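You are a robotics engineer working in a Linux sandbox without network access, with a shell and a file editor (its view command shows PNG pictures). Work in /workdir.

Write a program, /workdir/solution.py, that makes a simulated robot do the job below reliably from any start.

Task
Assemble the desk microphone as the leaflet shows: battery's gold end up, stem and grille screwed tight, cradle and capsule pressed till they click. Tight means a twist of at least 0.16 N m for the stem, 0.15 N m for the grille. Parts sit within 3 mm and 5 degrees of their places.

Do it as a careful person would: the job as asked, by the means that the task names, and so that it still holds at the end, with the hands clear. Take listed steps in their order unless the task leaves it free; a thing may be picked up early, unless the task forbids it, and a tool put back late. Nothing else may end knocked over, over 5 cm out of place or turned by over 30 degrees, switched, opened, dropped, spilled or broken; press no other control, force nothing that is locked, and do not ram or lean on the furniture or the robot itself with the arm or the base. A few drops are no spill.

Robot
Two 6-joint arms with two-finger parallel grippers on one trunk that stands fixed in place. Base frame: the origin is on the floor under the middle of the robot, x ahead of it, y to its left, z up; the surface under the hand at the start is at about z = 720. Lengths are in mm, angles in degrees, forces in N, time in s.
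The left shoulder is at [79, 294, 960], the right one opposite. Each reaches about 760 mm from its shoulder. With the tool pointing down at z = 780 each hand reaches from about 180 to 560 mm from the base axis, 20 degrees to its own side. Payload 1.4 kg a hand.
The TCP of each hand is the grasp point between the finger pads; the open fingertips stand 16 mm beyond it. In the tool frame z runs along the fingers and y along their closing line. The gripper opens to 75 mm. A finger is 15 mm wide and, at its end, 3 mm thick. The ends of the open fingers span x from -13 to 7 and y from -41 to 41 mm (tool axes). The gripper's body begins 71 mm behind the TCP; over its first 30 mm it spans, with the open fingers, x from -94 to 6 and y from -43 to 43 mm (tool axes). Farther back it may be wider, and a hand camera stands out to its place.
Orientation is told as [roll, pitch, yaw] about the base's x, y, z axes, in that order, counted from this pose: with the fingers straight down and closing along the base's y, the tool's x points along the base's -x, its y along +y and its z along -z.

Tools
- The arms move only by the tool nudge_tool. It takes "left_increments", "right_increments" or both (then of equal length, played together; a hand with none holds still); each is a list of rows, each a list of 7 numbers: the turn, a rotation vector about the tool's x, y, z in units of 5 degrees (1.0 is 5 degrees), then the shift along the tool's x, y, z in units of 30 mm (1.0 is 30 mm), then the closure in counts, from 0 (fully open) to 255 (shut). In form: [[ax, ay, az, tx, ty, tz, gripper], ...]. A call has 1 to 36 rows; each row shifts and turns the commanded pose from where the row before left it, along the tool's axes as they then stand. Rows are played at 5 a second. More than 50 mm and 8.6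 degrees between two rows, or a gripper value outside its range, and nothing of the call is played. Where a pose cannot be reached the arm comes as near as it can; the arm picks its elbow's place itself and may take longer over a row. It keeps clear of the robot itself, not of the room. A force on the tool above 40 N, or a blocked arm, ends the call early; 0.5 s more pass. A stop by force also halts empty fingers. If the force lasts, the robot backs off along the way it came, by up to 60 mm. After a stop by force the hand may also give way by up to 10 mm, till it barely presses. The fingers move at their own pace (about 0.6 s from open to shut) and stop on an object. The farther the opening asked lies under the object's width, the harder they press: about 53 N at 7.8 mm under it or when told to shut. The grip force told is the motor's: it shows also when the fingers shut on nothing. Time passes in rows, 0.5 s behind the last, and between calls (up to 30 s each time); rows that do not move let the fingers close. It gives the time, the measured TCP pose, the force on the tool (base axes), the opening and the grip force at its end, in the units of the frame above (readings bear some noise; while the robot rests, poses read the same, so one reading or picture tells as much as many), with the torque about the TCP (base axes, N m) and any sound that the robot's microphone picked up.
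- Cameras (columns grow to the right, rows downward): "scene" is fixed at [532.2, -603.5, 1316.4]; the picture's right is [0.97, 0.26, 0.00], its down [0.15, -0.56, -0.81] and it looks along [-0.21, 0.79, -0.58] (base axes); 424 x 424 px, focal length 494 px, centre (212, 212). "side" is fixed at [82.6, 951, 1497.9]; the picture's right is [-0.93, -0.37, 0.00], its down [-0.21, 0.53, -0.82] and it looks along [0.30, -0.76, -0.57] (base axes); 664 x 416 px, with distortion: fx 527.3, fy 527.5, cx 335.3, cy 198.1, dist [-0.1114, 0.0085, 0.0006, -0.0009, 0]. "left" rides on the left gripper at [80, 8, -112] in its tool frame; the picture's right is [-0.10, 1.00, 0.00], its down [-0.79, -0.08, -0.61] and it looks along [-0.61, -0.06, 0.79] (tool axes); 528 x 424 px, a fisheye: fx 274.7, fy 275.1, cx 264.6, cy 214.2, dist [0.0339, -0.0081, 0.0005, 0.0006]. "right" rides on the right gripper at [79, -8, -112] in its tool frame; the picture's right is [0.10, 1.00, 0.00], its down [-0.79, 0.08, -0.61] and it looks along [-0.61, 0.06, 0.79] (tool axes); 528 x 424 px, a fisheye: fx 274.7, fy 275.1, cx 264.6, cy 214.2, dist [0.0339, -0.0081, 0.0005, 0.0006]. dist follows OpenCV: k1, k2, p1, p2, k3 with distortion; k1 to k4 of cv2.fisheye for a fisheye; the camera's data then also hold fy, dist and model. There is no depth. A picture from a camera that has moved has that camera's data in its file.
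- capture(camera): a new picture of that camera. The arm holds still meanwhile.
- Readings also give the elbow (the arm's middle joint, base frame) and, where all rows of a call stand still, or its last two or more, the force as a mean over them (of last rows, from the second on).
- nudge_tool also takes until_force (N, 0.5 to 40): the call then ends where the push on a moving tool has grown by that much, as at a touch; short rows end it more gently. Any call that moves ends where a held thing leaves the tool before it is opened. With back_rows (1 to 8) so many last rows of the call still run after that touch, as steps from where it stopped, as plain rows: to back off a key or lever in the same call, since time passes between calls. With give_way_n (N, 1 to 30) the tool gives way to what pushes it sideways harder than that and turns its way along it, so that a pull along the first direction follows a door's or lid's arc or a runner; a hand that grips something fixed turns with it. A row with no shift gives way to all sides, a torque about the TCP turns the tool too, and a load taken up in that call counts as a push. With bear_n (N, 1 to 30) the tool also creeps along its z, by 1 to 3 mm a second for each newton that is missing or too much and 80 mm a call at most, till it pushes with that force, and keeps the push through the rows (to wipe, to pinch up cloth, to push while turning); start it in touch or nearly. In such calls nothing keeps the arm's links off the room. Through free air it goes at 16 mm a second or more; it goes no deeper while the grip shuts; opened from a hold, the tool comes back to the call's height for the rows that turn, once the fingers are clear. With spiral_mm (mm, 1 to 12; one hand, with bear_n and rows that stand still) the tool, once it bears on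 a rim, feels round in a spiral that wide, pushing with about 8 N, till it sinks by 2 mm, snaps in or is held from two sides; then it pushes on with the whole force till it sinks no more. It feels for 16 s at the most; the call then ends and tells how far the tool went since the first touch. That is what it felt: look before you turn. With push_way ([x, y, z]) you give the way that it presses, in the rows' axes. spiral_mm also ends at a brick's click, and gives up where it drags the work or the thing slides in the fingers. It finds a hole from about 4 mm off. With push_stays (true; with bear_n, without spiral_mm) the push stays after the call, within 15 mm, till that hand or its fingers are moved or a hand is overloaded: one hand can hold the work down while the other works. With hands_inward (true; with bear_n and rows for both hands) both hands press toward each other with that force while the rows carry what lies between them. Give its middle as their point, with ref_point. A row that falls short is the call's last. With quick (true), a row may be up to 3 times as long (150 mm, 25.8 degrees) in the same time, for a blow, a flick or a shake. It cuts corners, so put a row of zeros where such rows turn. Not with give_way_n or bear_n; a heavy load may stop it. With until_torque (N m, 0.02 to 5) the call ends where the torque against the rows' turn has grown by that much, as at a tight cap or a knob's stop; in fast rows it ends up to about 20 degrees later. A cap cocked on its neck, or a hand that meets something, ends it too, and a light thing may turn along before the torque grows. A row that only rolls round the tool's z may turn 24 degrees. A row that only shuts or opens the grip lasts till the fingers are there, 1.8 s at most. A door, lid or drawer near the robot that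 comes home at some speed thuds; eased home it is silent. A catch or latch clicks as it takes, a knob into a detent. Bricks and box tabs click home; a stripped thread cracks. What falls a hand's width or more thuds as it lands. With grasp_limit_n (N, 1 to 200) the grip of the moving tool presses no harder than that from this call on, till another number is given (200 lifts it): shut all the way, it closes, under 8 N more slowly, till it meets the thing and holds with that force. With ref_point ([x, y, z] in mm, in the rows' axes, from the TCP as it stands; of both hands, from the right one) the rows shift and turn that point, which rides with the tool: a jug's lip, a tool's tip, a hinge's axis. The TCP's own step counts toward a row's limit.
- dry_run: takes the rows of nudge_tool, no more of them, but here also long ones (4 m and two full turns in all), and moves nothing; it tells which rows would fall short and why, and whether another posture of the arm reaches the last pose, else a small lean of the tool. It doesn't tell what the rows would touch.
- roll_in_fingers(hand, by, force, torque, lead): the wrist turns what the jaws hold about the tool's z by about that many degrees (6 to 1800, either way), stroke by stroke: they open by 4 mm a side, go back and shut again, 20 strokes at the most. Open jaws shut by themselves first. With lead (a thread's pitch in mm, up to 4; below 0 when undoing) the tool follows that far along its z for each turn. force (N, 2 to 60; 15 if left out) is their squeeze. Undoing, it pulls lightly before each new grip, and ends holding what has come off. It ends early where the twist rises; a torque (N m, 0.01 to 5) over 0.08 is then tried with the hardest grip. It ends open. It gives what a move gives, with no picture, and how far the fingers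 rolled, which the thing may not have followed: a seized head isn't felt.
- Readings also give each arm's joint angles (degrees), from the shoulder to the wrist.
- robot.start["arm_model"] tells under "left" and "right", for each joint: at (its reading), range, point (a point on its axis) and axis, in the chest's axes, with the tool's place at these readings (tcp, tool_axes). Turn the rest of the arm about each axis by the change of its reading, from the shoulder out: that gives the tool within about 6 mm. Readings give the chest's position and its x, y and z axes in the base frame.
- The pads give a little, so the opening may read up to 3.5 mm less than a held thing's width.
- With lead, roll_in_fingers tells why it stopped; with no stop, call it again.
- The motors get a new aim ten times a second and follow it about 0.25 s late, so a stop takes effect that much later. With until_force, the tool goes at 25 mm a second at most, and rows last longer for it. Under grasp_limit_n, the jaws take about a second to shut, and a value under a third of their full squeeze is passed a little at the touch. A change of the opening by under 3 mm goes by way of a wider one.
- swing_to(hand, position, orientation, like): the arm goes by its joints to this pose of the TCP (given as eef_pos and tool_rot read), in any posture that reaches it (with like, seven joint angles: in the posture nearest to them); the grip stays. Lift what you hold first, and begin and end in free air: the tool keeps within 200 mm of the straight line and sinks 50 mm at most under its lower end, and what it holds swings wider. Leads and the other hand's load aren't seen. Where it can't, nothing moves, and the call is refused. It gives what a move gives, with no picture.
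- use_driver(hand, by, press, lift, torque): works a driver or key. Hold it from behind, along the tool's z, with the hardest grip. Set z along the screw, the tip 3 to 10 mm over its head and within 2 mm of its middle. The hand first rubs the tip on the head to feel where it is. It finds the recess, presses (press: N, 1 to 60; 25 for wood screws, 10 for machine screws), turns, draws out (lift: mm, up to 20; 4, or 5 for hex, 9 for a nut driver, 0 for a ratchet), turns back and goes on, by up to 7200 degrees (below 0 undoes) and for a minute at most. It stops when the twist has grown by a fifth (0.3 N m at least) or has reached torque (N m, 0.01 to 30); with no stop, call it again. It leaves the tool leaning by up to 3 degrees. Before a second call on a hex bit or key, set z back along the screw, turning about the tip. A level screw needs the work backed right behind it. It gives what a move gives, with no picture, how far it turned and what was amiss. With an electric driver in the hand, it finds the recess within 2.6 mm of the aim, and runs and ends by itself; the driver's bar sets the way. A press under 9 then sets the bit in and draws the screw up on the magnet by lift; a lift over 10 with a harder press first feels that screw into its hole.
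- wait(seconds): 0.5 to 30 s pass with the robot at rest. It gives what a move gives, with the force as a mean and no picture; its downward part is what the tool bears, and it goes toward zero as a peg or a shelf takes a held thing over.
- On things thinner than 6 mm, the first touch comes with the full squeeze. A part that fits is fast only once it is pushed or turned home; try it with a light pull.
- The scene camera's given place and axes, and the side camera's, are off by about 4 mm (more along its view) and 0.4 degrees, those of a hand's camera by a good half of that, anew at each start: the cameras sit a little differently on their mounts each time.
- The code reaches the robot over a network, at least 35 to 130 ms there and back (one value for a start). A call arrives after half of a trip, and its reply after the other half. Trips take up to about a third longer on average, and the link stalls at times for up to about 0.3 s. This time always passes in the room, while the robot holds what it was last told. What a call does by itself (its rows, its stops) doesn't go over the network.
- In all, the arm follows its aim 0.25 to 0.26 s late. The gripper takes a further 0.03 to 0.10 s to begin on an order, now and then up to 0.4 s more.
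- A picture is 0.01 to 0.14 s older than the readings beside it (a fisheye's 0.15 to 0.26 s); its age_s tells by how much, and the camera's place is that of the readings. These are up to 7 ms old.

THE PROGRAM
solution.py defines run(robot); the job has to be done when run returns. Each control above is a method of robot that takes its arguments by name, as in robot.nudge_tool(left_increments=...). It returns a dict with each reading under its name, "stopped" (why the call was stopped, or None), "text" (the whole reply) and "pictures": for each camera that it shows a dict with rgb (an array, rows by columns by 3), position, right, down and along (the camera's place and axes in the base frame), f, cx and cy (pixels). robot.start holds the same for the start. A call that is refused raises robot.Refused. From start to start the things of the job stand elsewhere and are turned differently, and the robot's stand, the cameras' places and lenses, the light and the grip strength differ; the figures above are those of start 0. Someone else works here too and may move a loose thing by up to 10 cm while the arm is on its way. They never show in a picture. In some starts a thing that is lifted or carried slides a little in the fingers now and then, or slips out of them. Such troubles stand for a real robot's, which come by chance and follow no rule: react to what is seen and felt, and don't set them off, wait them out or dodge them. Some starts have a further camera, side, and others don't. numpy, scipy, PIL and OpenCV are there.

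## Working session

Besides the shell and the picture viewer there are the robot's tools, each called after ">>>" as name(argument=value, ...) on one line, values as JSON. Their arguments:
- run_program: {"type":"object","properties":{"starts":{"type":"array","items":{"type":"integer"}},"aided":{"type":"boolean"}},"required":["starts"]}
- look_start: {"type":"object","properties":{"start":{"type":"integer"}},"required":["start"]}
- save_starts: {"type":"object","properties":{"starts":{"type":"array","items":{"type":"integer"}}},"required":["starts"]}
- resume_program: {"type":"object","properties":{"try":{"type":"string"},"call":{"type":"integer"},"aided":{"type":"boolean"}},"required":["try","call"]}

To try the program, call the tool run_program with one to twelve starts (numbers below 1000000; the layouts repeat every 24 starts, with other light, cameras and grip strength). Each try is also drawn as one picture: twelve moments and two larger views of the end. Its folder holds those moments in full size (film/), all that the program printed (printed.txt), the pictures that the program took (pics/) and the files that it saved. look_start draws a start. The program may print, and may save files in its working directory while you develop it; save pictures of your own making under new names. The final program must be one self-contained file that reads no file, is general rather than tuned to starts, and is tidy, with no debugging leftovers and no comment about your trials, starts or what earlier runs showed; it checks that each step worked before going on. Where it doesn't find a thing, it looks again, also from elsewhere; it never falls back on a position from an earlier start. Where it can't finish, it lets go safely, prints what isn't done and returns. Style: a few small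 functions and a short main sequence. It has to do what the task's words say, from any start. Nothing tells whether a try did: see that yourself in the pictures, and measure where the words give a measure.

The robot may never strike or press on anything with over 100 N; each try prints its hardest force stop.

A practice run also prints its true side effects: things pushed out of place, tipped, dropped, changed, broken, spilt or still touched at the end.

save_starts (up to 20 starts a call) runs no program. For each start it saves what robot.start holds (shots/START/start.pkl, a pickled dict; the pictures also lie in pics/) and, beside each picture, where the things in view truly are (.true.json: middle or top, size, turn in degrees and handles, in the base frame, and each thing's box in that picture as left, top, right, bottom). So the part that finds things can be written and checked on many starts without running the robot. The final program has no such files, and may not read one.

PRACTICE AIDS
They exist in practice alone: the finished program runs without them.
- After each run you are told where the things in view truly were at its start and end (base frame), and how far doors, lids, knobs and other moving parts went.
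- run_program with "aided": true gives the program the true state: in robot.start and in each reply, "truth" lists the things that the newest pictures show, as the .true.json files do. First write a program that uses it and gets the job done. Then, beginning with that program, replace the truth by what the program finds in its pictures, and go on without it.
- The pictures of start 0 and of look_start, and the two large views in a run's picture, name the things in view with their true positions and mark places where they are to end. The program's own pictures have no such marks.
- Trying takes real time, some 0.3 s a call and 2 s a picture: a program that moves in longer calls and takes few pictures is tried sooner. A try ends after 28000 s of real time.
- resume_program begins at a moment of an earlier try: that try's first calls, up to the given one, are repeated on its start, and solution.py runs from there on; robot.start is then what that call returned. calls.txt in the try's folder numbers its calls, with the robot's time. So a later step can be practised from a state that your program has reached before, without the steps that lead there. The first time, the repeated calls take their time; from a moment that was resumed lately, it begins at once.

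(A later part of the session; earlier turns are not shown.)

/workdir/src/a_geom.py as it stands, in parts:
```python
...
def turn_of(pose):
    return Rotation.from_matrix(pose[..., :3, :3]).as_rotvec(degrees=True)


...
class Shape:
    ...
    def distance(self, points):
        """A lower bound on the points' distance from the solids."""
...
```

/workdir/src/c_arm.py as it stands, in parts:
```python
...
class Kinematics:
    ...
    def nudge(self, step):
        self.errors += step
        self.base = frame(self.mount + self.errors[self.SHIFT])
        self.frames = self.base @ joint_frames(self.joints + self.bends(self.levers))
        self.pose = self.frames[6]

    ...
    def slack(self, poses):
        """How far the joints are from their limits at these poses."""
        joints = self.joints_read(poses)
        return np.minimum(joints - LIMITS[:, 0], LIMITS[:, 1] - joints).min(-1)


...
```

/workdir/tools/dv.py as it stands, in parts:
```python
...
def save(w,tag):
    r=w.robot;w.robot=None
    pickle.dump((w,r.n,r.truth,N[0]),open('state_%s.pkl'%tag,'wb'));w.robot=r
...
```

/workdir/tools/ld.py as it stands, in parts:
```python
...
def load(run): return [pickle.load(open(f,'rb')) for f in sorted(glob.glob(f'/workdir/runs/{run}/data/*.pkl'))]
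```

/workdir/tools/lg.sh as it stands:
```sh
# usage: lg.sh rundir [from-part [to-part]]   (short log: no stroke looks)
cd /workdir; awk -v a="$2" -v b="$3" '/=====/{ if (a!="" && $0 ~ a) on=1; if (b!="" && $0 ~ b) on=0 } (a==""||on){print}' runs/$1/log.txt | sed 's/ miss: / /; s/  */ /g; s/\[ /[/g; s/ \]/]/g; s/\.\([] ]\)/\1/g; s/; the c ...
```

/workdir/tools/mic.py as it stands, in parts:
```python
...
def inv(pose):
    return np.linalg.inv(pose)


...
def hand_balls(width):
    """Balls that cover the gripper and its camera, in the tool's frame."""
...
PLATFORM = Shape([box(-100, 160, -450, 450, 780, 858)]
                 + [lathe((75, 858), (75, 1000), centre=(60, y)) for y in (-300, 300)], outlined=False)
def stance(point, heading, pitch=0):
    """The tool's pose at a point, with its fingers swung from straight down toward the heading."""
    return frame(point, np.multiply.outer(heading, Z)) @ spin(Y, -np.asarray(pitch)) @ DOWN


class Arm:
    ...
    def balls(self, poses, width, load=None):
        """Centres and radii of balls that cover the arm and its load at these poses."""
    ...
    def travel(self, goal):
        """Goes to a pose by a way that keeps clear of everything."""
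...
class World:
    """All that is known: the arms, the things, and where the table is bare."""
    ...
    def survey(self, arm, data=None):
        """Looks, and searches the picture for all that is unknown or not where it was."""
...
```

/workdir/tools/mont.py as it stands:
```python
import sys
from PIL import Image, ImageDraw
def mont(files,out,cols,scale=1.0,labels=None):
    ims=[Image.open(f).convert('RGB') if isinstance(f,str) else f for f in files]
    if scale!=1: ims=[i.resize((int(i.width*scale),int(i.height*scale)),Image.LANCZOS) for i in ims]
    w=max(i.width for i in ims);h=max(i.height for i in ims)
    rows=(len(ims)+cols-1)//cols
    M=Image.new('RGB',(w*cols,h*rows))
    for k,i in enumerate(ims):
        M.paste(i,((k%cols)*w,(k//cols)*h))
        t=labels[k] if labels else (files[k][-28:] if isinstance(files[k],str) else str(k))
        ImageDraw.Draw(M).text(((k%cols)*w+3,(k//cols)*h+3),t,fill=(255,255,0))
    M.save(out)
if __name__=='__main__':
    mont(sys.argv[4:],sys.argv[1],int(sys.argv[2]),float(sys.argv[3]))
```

```bash
cd /workdir; sed -i "s/if not l.startswith(('left_'/if not l.startswith(('stops so far','left_'/" tools/h.py; python tools/mont.py view/a.png 2 0.7 runs/034_start23/o043.jpg runs/034_start23/o044.jpg; sh tools/lg.sh 034_start4 grille | grep -v "stops so far" | awk '!/look/ || !/gril 0.[5-9]/ || NR<12' | head -110
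```

```text
328 ===== grille t=0 foot [352 -30 0 -29 0]
328 plan 0.95 right p12 h5 z36 w44
331 look57 r gril 0.61/0.83 true [476 -125 0 -2 0] est [477.8 -110.5 0]
335 look58 r gril 0.61/0.80 true [476 -125 0 -2 0] est [477.8 -110.6 0]
340 reached r p12 h5 [0.8 0 -0.4] [-0 0.1 -0] push -0.1
341 held w42.8
344 look59 r gril 0.64/0.72 true [475 -126 23 -2 1] est [477.7 -112.2 24.5]
346 look60 r gril 0.74/0.85 true [-1.6 0.9] z201 tilt1 yaw36 | est [-1.4 0.3] z202.3 tilt1
350 look61 r gril 0.75/0.88 true [0.4 0.9] z187 tilt0 yaw36 | est [0.9 0.9] z187.2 tilt0
353 look62 r gril 0.76/0.88 true [1.4 -0.1] z180 tilt0 yaw36 | est [1.7 0.7] z181.1 tilt0
367 lower p12 h43 179.3/1 174.4/-1 173.0/-0 168.4/1 164.5/-0 160.0/-1 156.8/0 150.5/0 149.4/1 144.2/1 139.4/0 137.4/3 137.0/5 136.9/6 off [-1.2 -0.1]
373 screw left p0 60..-110 angle 1457
385 reached l p0 h60 [-0.4 0.7 1.7] [-0.1 -0.3 0.1] push -0.4
390 stroke 170 T[3 27 9] F[4.5 -6.7 8.2] foot [352 -30 0 -29 0] body [48 0]
396 stroke 169 T[6 18 9] F[-1.9 0.2 6] foot [352 -30 0 -29 0] body [38 0]
402 stroke 169 T[7 21 8] F[0.1 -1.7 7.1] foot [352 -30 0 -29 0] body [30 0]
408 stroke 170 T[6 23 2] F[0.3 -2 6.3] foot [352 -30 0 -29 0] body [14 0]
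414 stroke 169 T[13 21 12] F[3.8 -6.8 7] foot [352 -30 0 -29 0] body [6 0]
420 stroke 169 T[12 23 7] F[2 -3.6 7.6] foot [352 -30 0 -29 0] body [-2 0]
426 stroke 169 T[8 15 14] F[2.4 -4.8 5.3] foot [352 -30 0 -29 0] body [-75 0]
432 stroke 170 T[6 32 13] F[3.2 -6.4 7.9] foot [352 -30 0 -29 0] body [121 0]
438 stroke 170 T[2 21 17] F[1.1 -3.8 7.5] foot [352 -30 0 -29 0] body [-49 0]
453 reached l p72 h20 [-0.6 -0.4 -0.2] [0 0.1 -0.3] push 1.1
454 screw right p0 40..0 angle 600
464 reached r p0 h40 [-0.1 -0.8 -0.6] [-0.1 -0.2 -0.2] push 0.8
 [466] stopped in row 16 (right hand): the torque grew by the amount asked
467 stroke slow 19 STOP T[7 0 3] F[0.3 -0.5 0] foot [352 -30 0 -29 0] body [-49 0]
476 ===== shield t=0 foot [352 -30 0 -29 0]
476 plan 0.95 left p12 h-88 z158 w8
 [478] left hand out of reach, approached as far as the arm can: row 2 (row 2: the arm would meet the robot's body; short by 18.0 mm and 0.0 degrees)
 [479] left hand out of reach, approached as far as the arm can: row 1 (row 1: the arm would meet the robot's body; short by 7.0 mm and 4.0 degrees)
480 look81 l shie 0.76/0.75 true [450 91 4 -90 0] est [444.2 104.6 4.2]
481 look82 l shie 0.76/0.73 true [450 91 4 -90 0] est [444.2 104.6 4.2]
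shield: the fingers don't get round the shield
484 plan 0.95 left p12 h-88 z158 w8
487 look83 l shie 0.77/0.59 miss:foot,body,crad,gril,stem true [450 91 4 -90 0] est [444.2 104.5 4.2]
487 search foot known present 0.84 share 0.58 best 1.46 [371.2 -6.9] [373 -18 0 -38 0]
491 look84 l shie 0.73/0.48 true [450 91 4 -90 0] est [444.2 104.4 4.2]
495 reached l p12 h-89 [-0.3 -0.4 0.8] [0 0 0.1] push 0.7
496 held w6.2
499 look85 l shie 0.73/0.58 true [447 92 29 -91 0] est [441.5 106 29.8]
501 look86 l shie 0.73/0.62 true [-2.4 -4.4] z45 tilt1 yaw-38 | est [3 -8.3] z45.7 tilt7
504 look87 l shie 0.63/0.48 true [-6.4 6.6] z29 tilt7 yaw-39 | est [-2.5 3.1] z30.4 tilt2
508 look88 l shie 0.67/0.54 true [-4.4 3.6] z20 tilt5 yaw-39 | est [-0.7 0.9] z21.8 tilt1
513 lower p8 h-36 19.0/2 17.7/3 17.4/3 17.0/4 16.4/7 off [0.5 -0.3]
shield: it doesn't go in
516 look89 l shie 0.65/0.63 true [-8.4 5.6] z31 tilt8 yaw-38 | est [-4.6 1.5] z34.5 tilt4
518 look90 l shie 0.65/0.58 true [-4.4 3.6] z23 tilt5 yaw-38 | est [-2 0.6] z27.3 tilt1
520 look91 l shie 0.66/0.59 true [-3.4 2.6] z22 tilt4 yaw-39 | est [-0.3 -0.6] z25.9 tilt0
526 lower p9 h-36 22.2/-0 21.3/-0 19.7/3 19.3/1 18.9/3 18.7/7 off [0.2 -0.2]
shield: it doesn't go in
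530 look92 l shie 0.70/0.63 true [-5.4 2.6] z36 tilt5 yaw-39 | est [-1.4 -0.5] z40.9 tilt1
530 search holder known present 1.12 share 1.00 best 1.08 [450.6 114.7] [339 -52 36 -39 5]
535 look93 l shie 0.68/0.69 true [-7.4 2.6] z22 tilt6 yaw-39 | est [-4.9 0.3] z29.7 tilt2
538 look94 l shie 0.63/0.69 true [-3.4 2.6] z16 tilt4 yaw-39 | est [-1.3 1] z24.1 tilt0
542 lower p9 h-37 24.0/3 23.9/3 23.3/4 23.2/7 off [0.2 0.7]
shield: it doesn't go in
545 look95 l shie 0.67/0.61 true [-6.4 3.6] z26 tilt7 yaw-38 | est [-4.7 2.5] z36.0 tilt2
545 search holder known present 1.12 share 1.00 best 0.62 [387.6 119.5] [338 -51 26 -38 7]
547 look96 l shie 0.67/0.68 true [-5.4 1.6] z19 tilt6 yaw-39 | est [-4.1 0.2] z30.0 tilt1
556 look97 l shie 0.68/0.70 true [-3.4 -0.4] z16 tilt4 yaw-39 | est [-1.8 -0.6] z27.2 tilt0
557 lower p9 h-37 27.0/8 off [-0.4 -0.8]
shield: it doesn't go in
561 look98 l shie 0.64/0.72 true [-0.4 1.6] z26 tilt6 yaw-39 | est [0 2] z37.8 tilt1
561 search holder known present 1.13 share 1.00 best 1.14 [450.4 112.3] [344 -53 26 -39 6]
564 look99 l shie 0.64/0.73 true [0.6 1.6] z17 tilt6 yaw-39 | est [0.1 2.6] z31.2 tilt1
577 look100 l shie 0.64/0.57 true [3.6 -2.4] z15 tilt6 yaw-39 | est [5.1 -2.9] z29.3 tilt1
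577 lower p9 h-36 off [3 -1.7]
shield: it doesn't go in
581 look101 l shie 0.63/0.53 true [-8.4 10.6] z14 tilt10 yaw-39 | est [-6 7.7] z29.4 tilt3
582 look102 l shie 0.61/0.53 miss:body true [-8.4 10.6] z14 tilt10 yaw-39 | est [-5.9 7.8] z29.3 tilt3
594 look103 l shie 0.66/0.59 true [-2.4 0.6] z14 tilt10 yaw-39 | est [2.7 -3.1] z27.1 tilt2
594 lower p8 h-36 off [2.1 -2.6]
shield: it doesn't go in
598 look104 l shie 0.64/0.50 true [-11.4 11.6] z20 tilt14 yaw-39 | est [-10.2 9.5] z33.3 tilt7
598 search holder known present 1.14 share 1.00 best 0.68 [532.5 -97.5] [333 -43 20 -39 14]
599 look105 l shie 0.62/0.58 miss:body,crad true [-11.4 10.6] z19 tilt13 yaw-39 | est [-10.8 10] z33.9 tilt8
608 look106 l shie 0.68/0.68 true [-0.4 -0.4] z15 tilt6 yaw-39 | est [0.5 0] z27.2 tilt0
608 lower p13 h-36 off [1.3 -1]
shield: it doesn't go in
Stopped: the shield can't be fitted
612 look107 l shie 0.78/0.71 true [448 91 17 -91 6] est [443.1 112 31.8]
619 look108 l shie 0.40/0.34! true [452 -12 -4 9 100] est [445 104.2 4]
Not done: shield
END stem true [-0.1 -0.1] z18 tilt0 yaw153 | est [0.2 0] z18.1 tilt0
END cradle true [-0.1 -0.1] z54 tilt0 yaw-34 | est [-0 0.1] z55.0 tilt0
END body true [-1.1 -0.1] z71 tilt0 yaw-58 | est [-0.8 -0] z69.8 tilt0
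END battery true [-1.1 -0.1] z105 tilt0 yaw83 | est [-0.4 0] z103.4 tilt0
END capsule true [-1.1 -0.1] z136 tilt0 yaw-165 | est [-0.9 -0.3] z135.7 tilt1
END sleeve true [-1.1 -0.1] z142 tilt0 yaw-164 | est [-0.7 -0.9] z141.0 tilt0
END grille true [-1.1 -0.1] z133 tilt0 yaw-75 | est [-0.3 -0.1] z133.6 tilt0
END shield true [107.6 42.6] z-4 tilt100 yaw9 | est [101.4 150] z4.0 tilt0
END grille-body 343 stem-foot 191
calls 621 looks 108 real 1124
```

View /workdir/view/a.png

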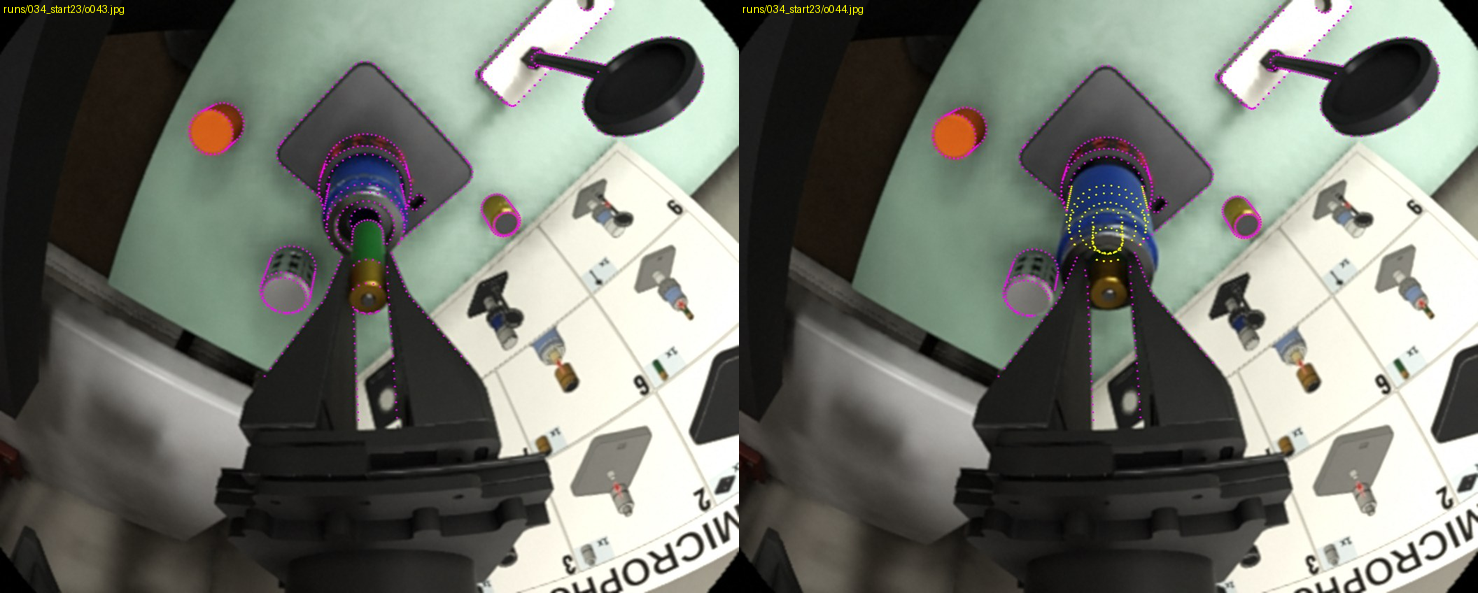

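```bash
cd /workdir; python tools/mont.py view/a.png 3 0.62 runs/034_start4/o08{1,3,5,6,7,8}.jpg; sed -n 474,488p runs/034_start4/calls.txt | tr '\n' ';'
```

```text
474 725.0 s nudge_tool;475 726.4 s nudge_tool;476 726.5 s capture;477 727.7 s nudge_tool;478 729.7 s nudge_tool;479 730.5 s nudge_tool;480 730.5 s capture;481 731.7 s capture;482 732.7 s nudge_tool;483 734.5 s nudge_tool;484 738.6 s nudge_tool;485 739.4 s nudge_tool;486 740.4 s nudge_tool;487 740.5 s capture;488 742.6 s nudge_tool;
```

View /workdir/view/a.png

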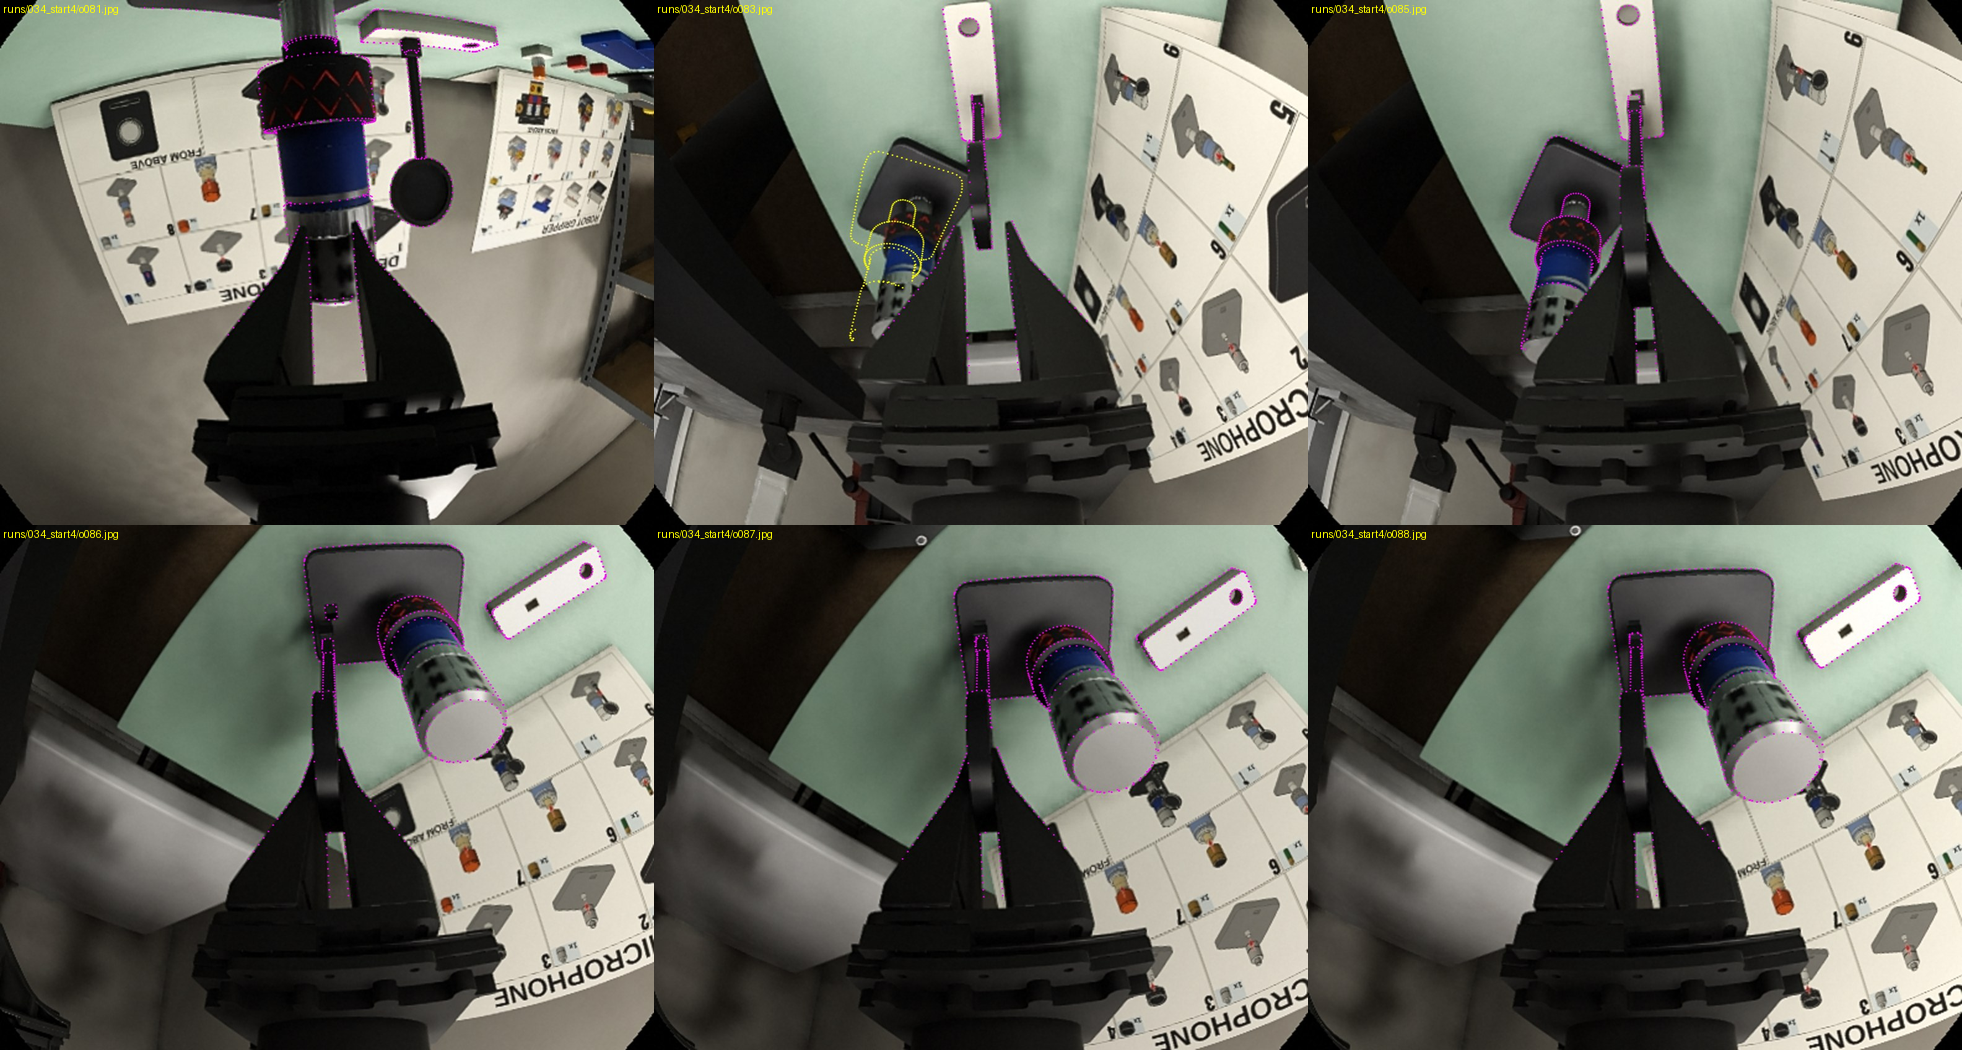

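```bash
cd /workdir; ls runs/034_start4/pics | sed -n '1,3p;170,180p' | tr '\n' ' '; python - <<'EOF'
import numpy as np,glob
from PIL import Image
out=Image.new('RGB',(1800,700))
for k,n in enumerate((499,501,504,508)):
    f=glob.glob('runs/034_start4/pics/*%03d_left.png'%n) 
    if not f: print('no',n);continue
    a=np.array(Image.open(f[0]).convert('RGB'))[60:200,219:309]
    out.paste(Image.fromarray((255*(a/255)**.55).astype(np.uint8)).resize((450,700),Image.BICUBIC),(450*k,0))
out.save('view/a.png')
EOF
cat > solution.py <<'EOF'
import sys; sys.path.insert(0,'/workdir/tools')
from h import *
def run(robot):
    w=World(robot); L,R=w.arms; rng=np.random.default_rng(0);D=[]
    for a in w.arms: w.survey(a,robot.start['pictures'][a.side])
    R.travel(R.rest)
    L.kin.errors[:]=0;L.kin.nudge(0);R.kin.errors[:]=0;R.kin.nudge(0)
    while len(D)<260:
        p=stance(rng.uniform((150,-420,740),(400,450,1000)),rng.uniform(-110,110),rng.uniform(-40,80))
        if L.kin.slack(p)<3: continue
        c,r=L.balls(p,50);g=PLATFORM.distance(c)-r;t,s=R.balls(R.pose,75);o=(cdist(c,t)-s).min(1)-r
        if not -12<min(g.min(),o.min())<32: continue
        st=inv(L.kin.read)@p
        txt=robot.dry_run(left_increments=[[*map(float,turn_of(st)/5),*map(float,st[:3,3]/30),85]])['text']
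        D.append((p,g.min(),g.argmin(),o.min(),o.argmin(),c[g.argmin()],txt))
    pickle.dump(D,open('/workdir/view/self.pkl','wb'))
EOF
```

```text
000_left.json 000_left.png 000_right.json 534_left.png 538_left.json 538_left.png 546_left.json 546_left.png 548_left.json 548_left.png 551_left.json 551_left.png 556_left.json 556_left.png no 499
no 501
no 504
no 508
```

>>> run_program(starts=[4])

```text
start 4: the program ran to its end; ended at 28 s after 261 calls; force stops 0; side effects: none; picture: runs/035_start4/film.png
truly, at the start (base frame, mm): cast foot middle [352.0, -30.0, 735.0], turned -29.0 degrees; microphone body middle [305.0, -222.0, 755.0], turned 81.0 degrees; battery middle [456.0, -8.0, 745.0], turned 108.0 degrees; foam sleeve middle [476.0, -273.0, 736.0], turned 2.0 degrees; pop shield middle [450.0, 91.0, 812.0], turned -90.0 degrees; stem middle [491.0, -60.0, 744.0], turned -70.0 degrees; shock cradle middle [321.0, 153.0, 740.0], turned -48.0 degrees; capsule middle [390.0, -240.0, 736.0], turned -17.0 degrees; grille middle [476.0, -125.0, 743.0], turned -2.0 degrees; link plug middle [460.0, 265.0, 740.0], turned -90.0 degrees; camera bracket middle [350.0, 327.0, 725.0], turned -94.0 degrees; lock pin middle [464.0, 330.0, 727.0], turned -90.0 degrees; leaflet middle [619.0, -40.0, 867.0], turned -90.0 degrees; lock pin middle [464.0, 385.0, 727.0], turned -90.0 degrees; thumb nut middle [311.0, 460.0, 733.0], turned -90.0 degrees
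truly, at the end (base frame, mm): cast foot middle [352.0, -30.0, 735.0], turned -29.0 degrees; microphone body middle [305.0, -222.0, 755.0], turned 81.0 degrees; battery middle [456.0, -8.0, 745.0], turned 108.0 degrees; foam sleeve middle [476.0, -273.0, 736.0], turned 2.0 degrees; pop shield middle [450.0, 91.0, 812.0], turned -90.0 degrees; stem middle [491.0, -60.0, 744.0], turned -70.0 degrees; shock cradle middle [321.0, 153.0, 740.0], turned -48.0 degrees; capsule middle [390.0, -240.0, 736.0], turned -17.0 degrees; grille middle [476.0, -125.0, 743.0], turned -2.0 degrees; link plug middle [460.0, 265.0, 740.0], turned -90.0 degrees; camera bracket middle [350.0, 327.0, 725.0], turned -94.0 degrees; lock pin middle [464.0, 330.0, 727.0], turned -90.0 degrees; leaflet middle [619.0, -40.0, 867.0], turned -90.0 degrees; lock pin middle [464.0, 385.0, 727.0], turned -90.0 degrees; thumb nut middle [311.0, 460.0, 733.0], turned -90.0 degrees
```

```bash
cd /workdir; python - <<'EOF'
import sys; sys.path.insert(0,'tools')
from h import *
import re,collections,glob
D=pickle.load(open('view/self.pkl','rb'));hb=hand_balls(50)
print(collections.Counter(re.sub(r'[-\d.]+','#',d[6])[:170] for d in D).most_common(6))
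for lo in range(-12,32,4):
    S=[d for d in D if lo<=d[1]<lo+4 and d[3]>32];print('plat',lo,len(S),sum('body' in d[6] for d in S),end=' | ')
    S=[d for d in D if lo<=d[3]<lo+4 and d[1]>32];print('arm',len(S),sum('meet' in d[6] for d in S))
for d in sorted(D,key=lambda d:-d[1]):
    if 'body' in d[6] and d[1]>2: print('%.0f'%d[1],hb[d[2]].round() if d[2]<len(hb) else d[2]-len(hb),d[5].round(),re.findall(r'short by [\d.]+',d[6]))
out=Image.new('RGB',(1800,700));fs=sorted(glob.glob('runs/034_start4/pics/*_left.png'));print([f[-12:-9] for f in fs][-30:])
for k,n in enumerate((499,501,504,508)):
    f=[f for f in fs if abs(int(f[-12:-9])-n)<=1][0]
    a=np.array(Image.open(f).convert('RGB'))[60:200,219:309]
    out.paste(Image.fromarray((255*(a/255)**.55).astype(np.uint8)).resize((450,700),Image.BICUBIC),(450*k,0))
out.save('view/a.png')
EOF
```

```text
[('every row is in reach', 182), ("left hand would fall short: row # (row #: the arm would meet the robot's body; short by # mm and # degrees; no clear posture reaches the last pose from here; it does with", 46), ("left hand would fall short: row # (row #: the arm would meet the robot's body; short by # mm and # degrees; no clear posture reaches the last pose from here)", 20), ("left hand would fall short: row # (row #: the arm would meet the robot's body; short by # mm and # degrees; another posture of the arm reaches the last pose)", 10), ('left hand would fall short: row # (row #: the arm would meet the other arm; short by # mm and # degrees; no clear posture reaches the last pose from here; it does with th', 2)]
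plat -12 17 14 | arm 0 0
plat -8 22 16 | arm 0 0
plat -4 23 13 | arm 0 0
plat 0 23 8 | arm 0 0
plat 4 19 10 | arm 0 0
plat 8 27 9 | arm 0 0
plat 12 32 3 | arm 0 0
plat 16 25 2 | arm 0 0
plat 20 22 1 | arm 2 0
plat 24 23 0 | arm 0 0
plat 28 20 0 | arm 1 0
22 [-11. -27. -85.  20.] [ 128.  396. 1003.] ['short by 150.0']
18 [-42. -34. -58.  13.] [ 191. -333.  860.] ['short by 8.0']
18 [ -2. -34. -58.  13.] [191. 372. 803.] ['short by 10.0']
15 [ -2.  34. -58.  13.] [188. 222. 803.] ['short by 11.0']
14 [-82.  34. -58.  13.] [187. 434. 860.] ['short by 8.0']
13 [  1.  30. -27.   7.] [180. -54. 780.] ['short by 8.0']
11 [  3. -28. -15.   5.] [175. 117. 864.] ['short by 6.0']
10 [ -2. -34. -58.  13.] [183. 355. 853.] ['short by 24.0']
10 [  88.   -9. -122.   17.] [  59.  270. 1027.] ['short by 12.0']
10 [  88.   -9. -122.   17.] [170. 404. 755.] ['short by 100.0']
9 [ -2.  34. -58.  13.] [182. 216. 844.] ['short by 9.0']
9 [  1.  30. -27.   7.] [176. 426. 859.] ['short by 19.0']
8 [  3. -27.   2.   4.] [169. 408. 866.] ['short by 194.0']
8 [ -2.  34. -58.  13.] [181. 143. 848.] ['short by 9.0']
8 10 [204. 115. 865.] ['short by 21.0']
8 [  88.    9. -122.   17.] [182. 220. 768.] ['short by 80.0']
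8 [ 3. 27. 13.  2.] [ 170. -191.  834.] ['short by 10.0']
7 [ -2. -34. -58.  13.] [178. 286. 868.] ['short by 14.0']
7 [ 3. 27. 13.  2.] [169. 307. 817.] ['short by 3.0']
6 [-24. -28. -15.   5.] [171. 151. 858.] ['short by 11.0']
6 [ -1. -32. -41.  10.] [170.  74. 870.] ['short by 8.0']
5 [  3. -27.   2.   4.] [168.  96. 856.] ['short by 14.0']
5 [-77.  27. -85.  20.] [185. 369. 840.] ['short by 20.0']
5 [ -2. -34. -58.  13.] [178. 341. 856.] ['short by 31.0']
4 [ 3. 27. 13.  2.] [167.  27. 816.] ['short by 19.0']
4 [  3. -27.  13.   2.] [166. 383. 808.] ['short by 15.0']
3 [-42. -34. -58.  13.] [175. 111. 863.] ['short by 23.0']
3 [  88.   -9. -122.   17.] [ 93. 389. 939.] ['short by 112.0']
2 [ -2. -34. -58.  13.] [ 129.  250. 1015.] ['short by 37.0']
['495', '523', '527', '528', '534', '538', '546', '548', '551', '556', '564', '566', '568', '578', '583', '586', '593', '595', '604', '609', '613', '626', '630', '631', '643', '647', '648', '657', '661', '669']Traceback (most recent call last):
  File "<stdin>", line 13, in <module>
IndexError: list index out of range
```

```bash
cd /workdir; cat >> tools/h.py <<'EOF'
def raw(run,k):
    "the k-th look of a run"
    import glob
    fs=sorted([f for f in glob.glob('/workdir/runs/%s/pics/*.png'%run) if '/000_' not in f and ('left' in f or 'right' in f)],key=lambda f:int(os.path.basename(f).split('_')[0]))
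    return fs[k-3]
EOF
python - <<'EOF'
import sys; sys.path.insert(0,'tools')
from h import *
out=Image.new('RGB',(1800,700))
for k,n in enumerate((85,86,87,88)):
    a=np.array(Image.open(raw('034_start4',n)).convert('RGB'))[55:195,219:309]
    out.paste(Image.fromarray((255*(a/255)**.55).astype(np.uint8)).resize((450,700),Image.BICUBIC),(450*k,0))
out.save('view/a.png')
EOF
```

```text
(no output)
```

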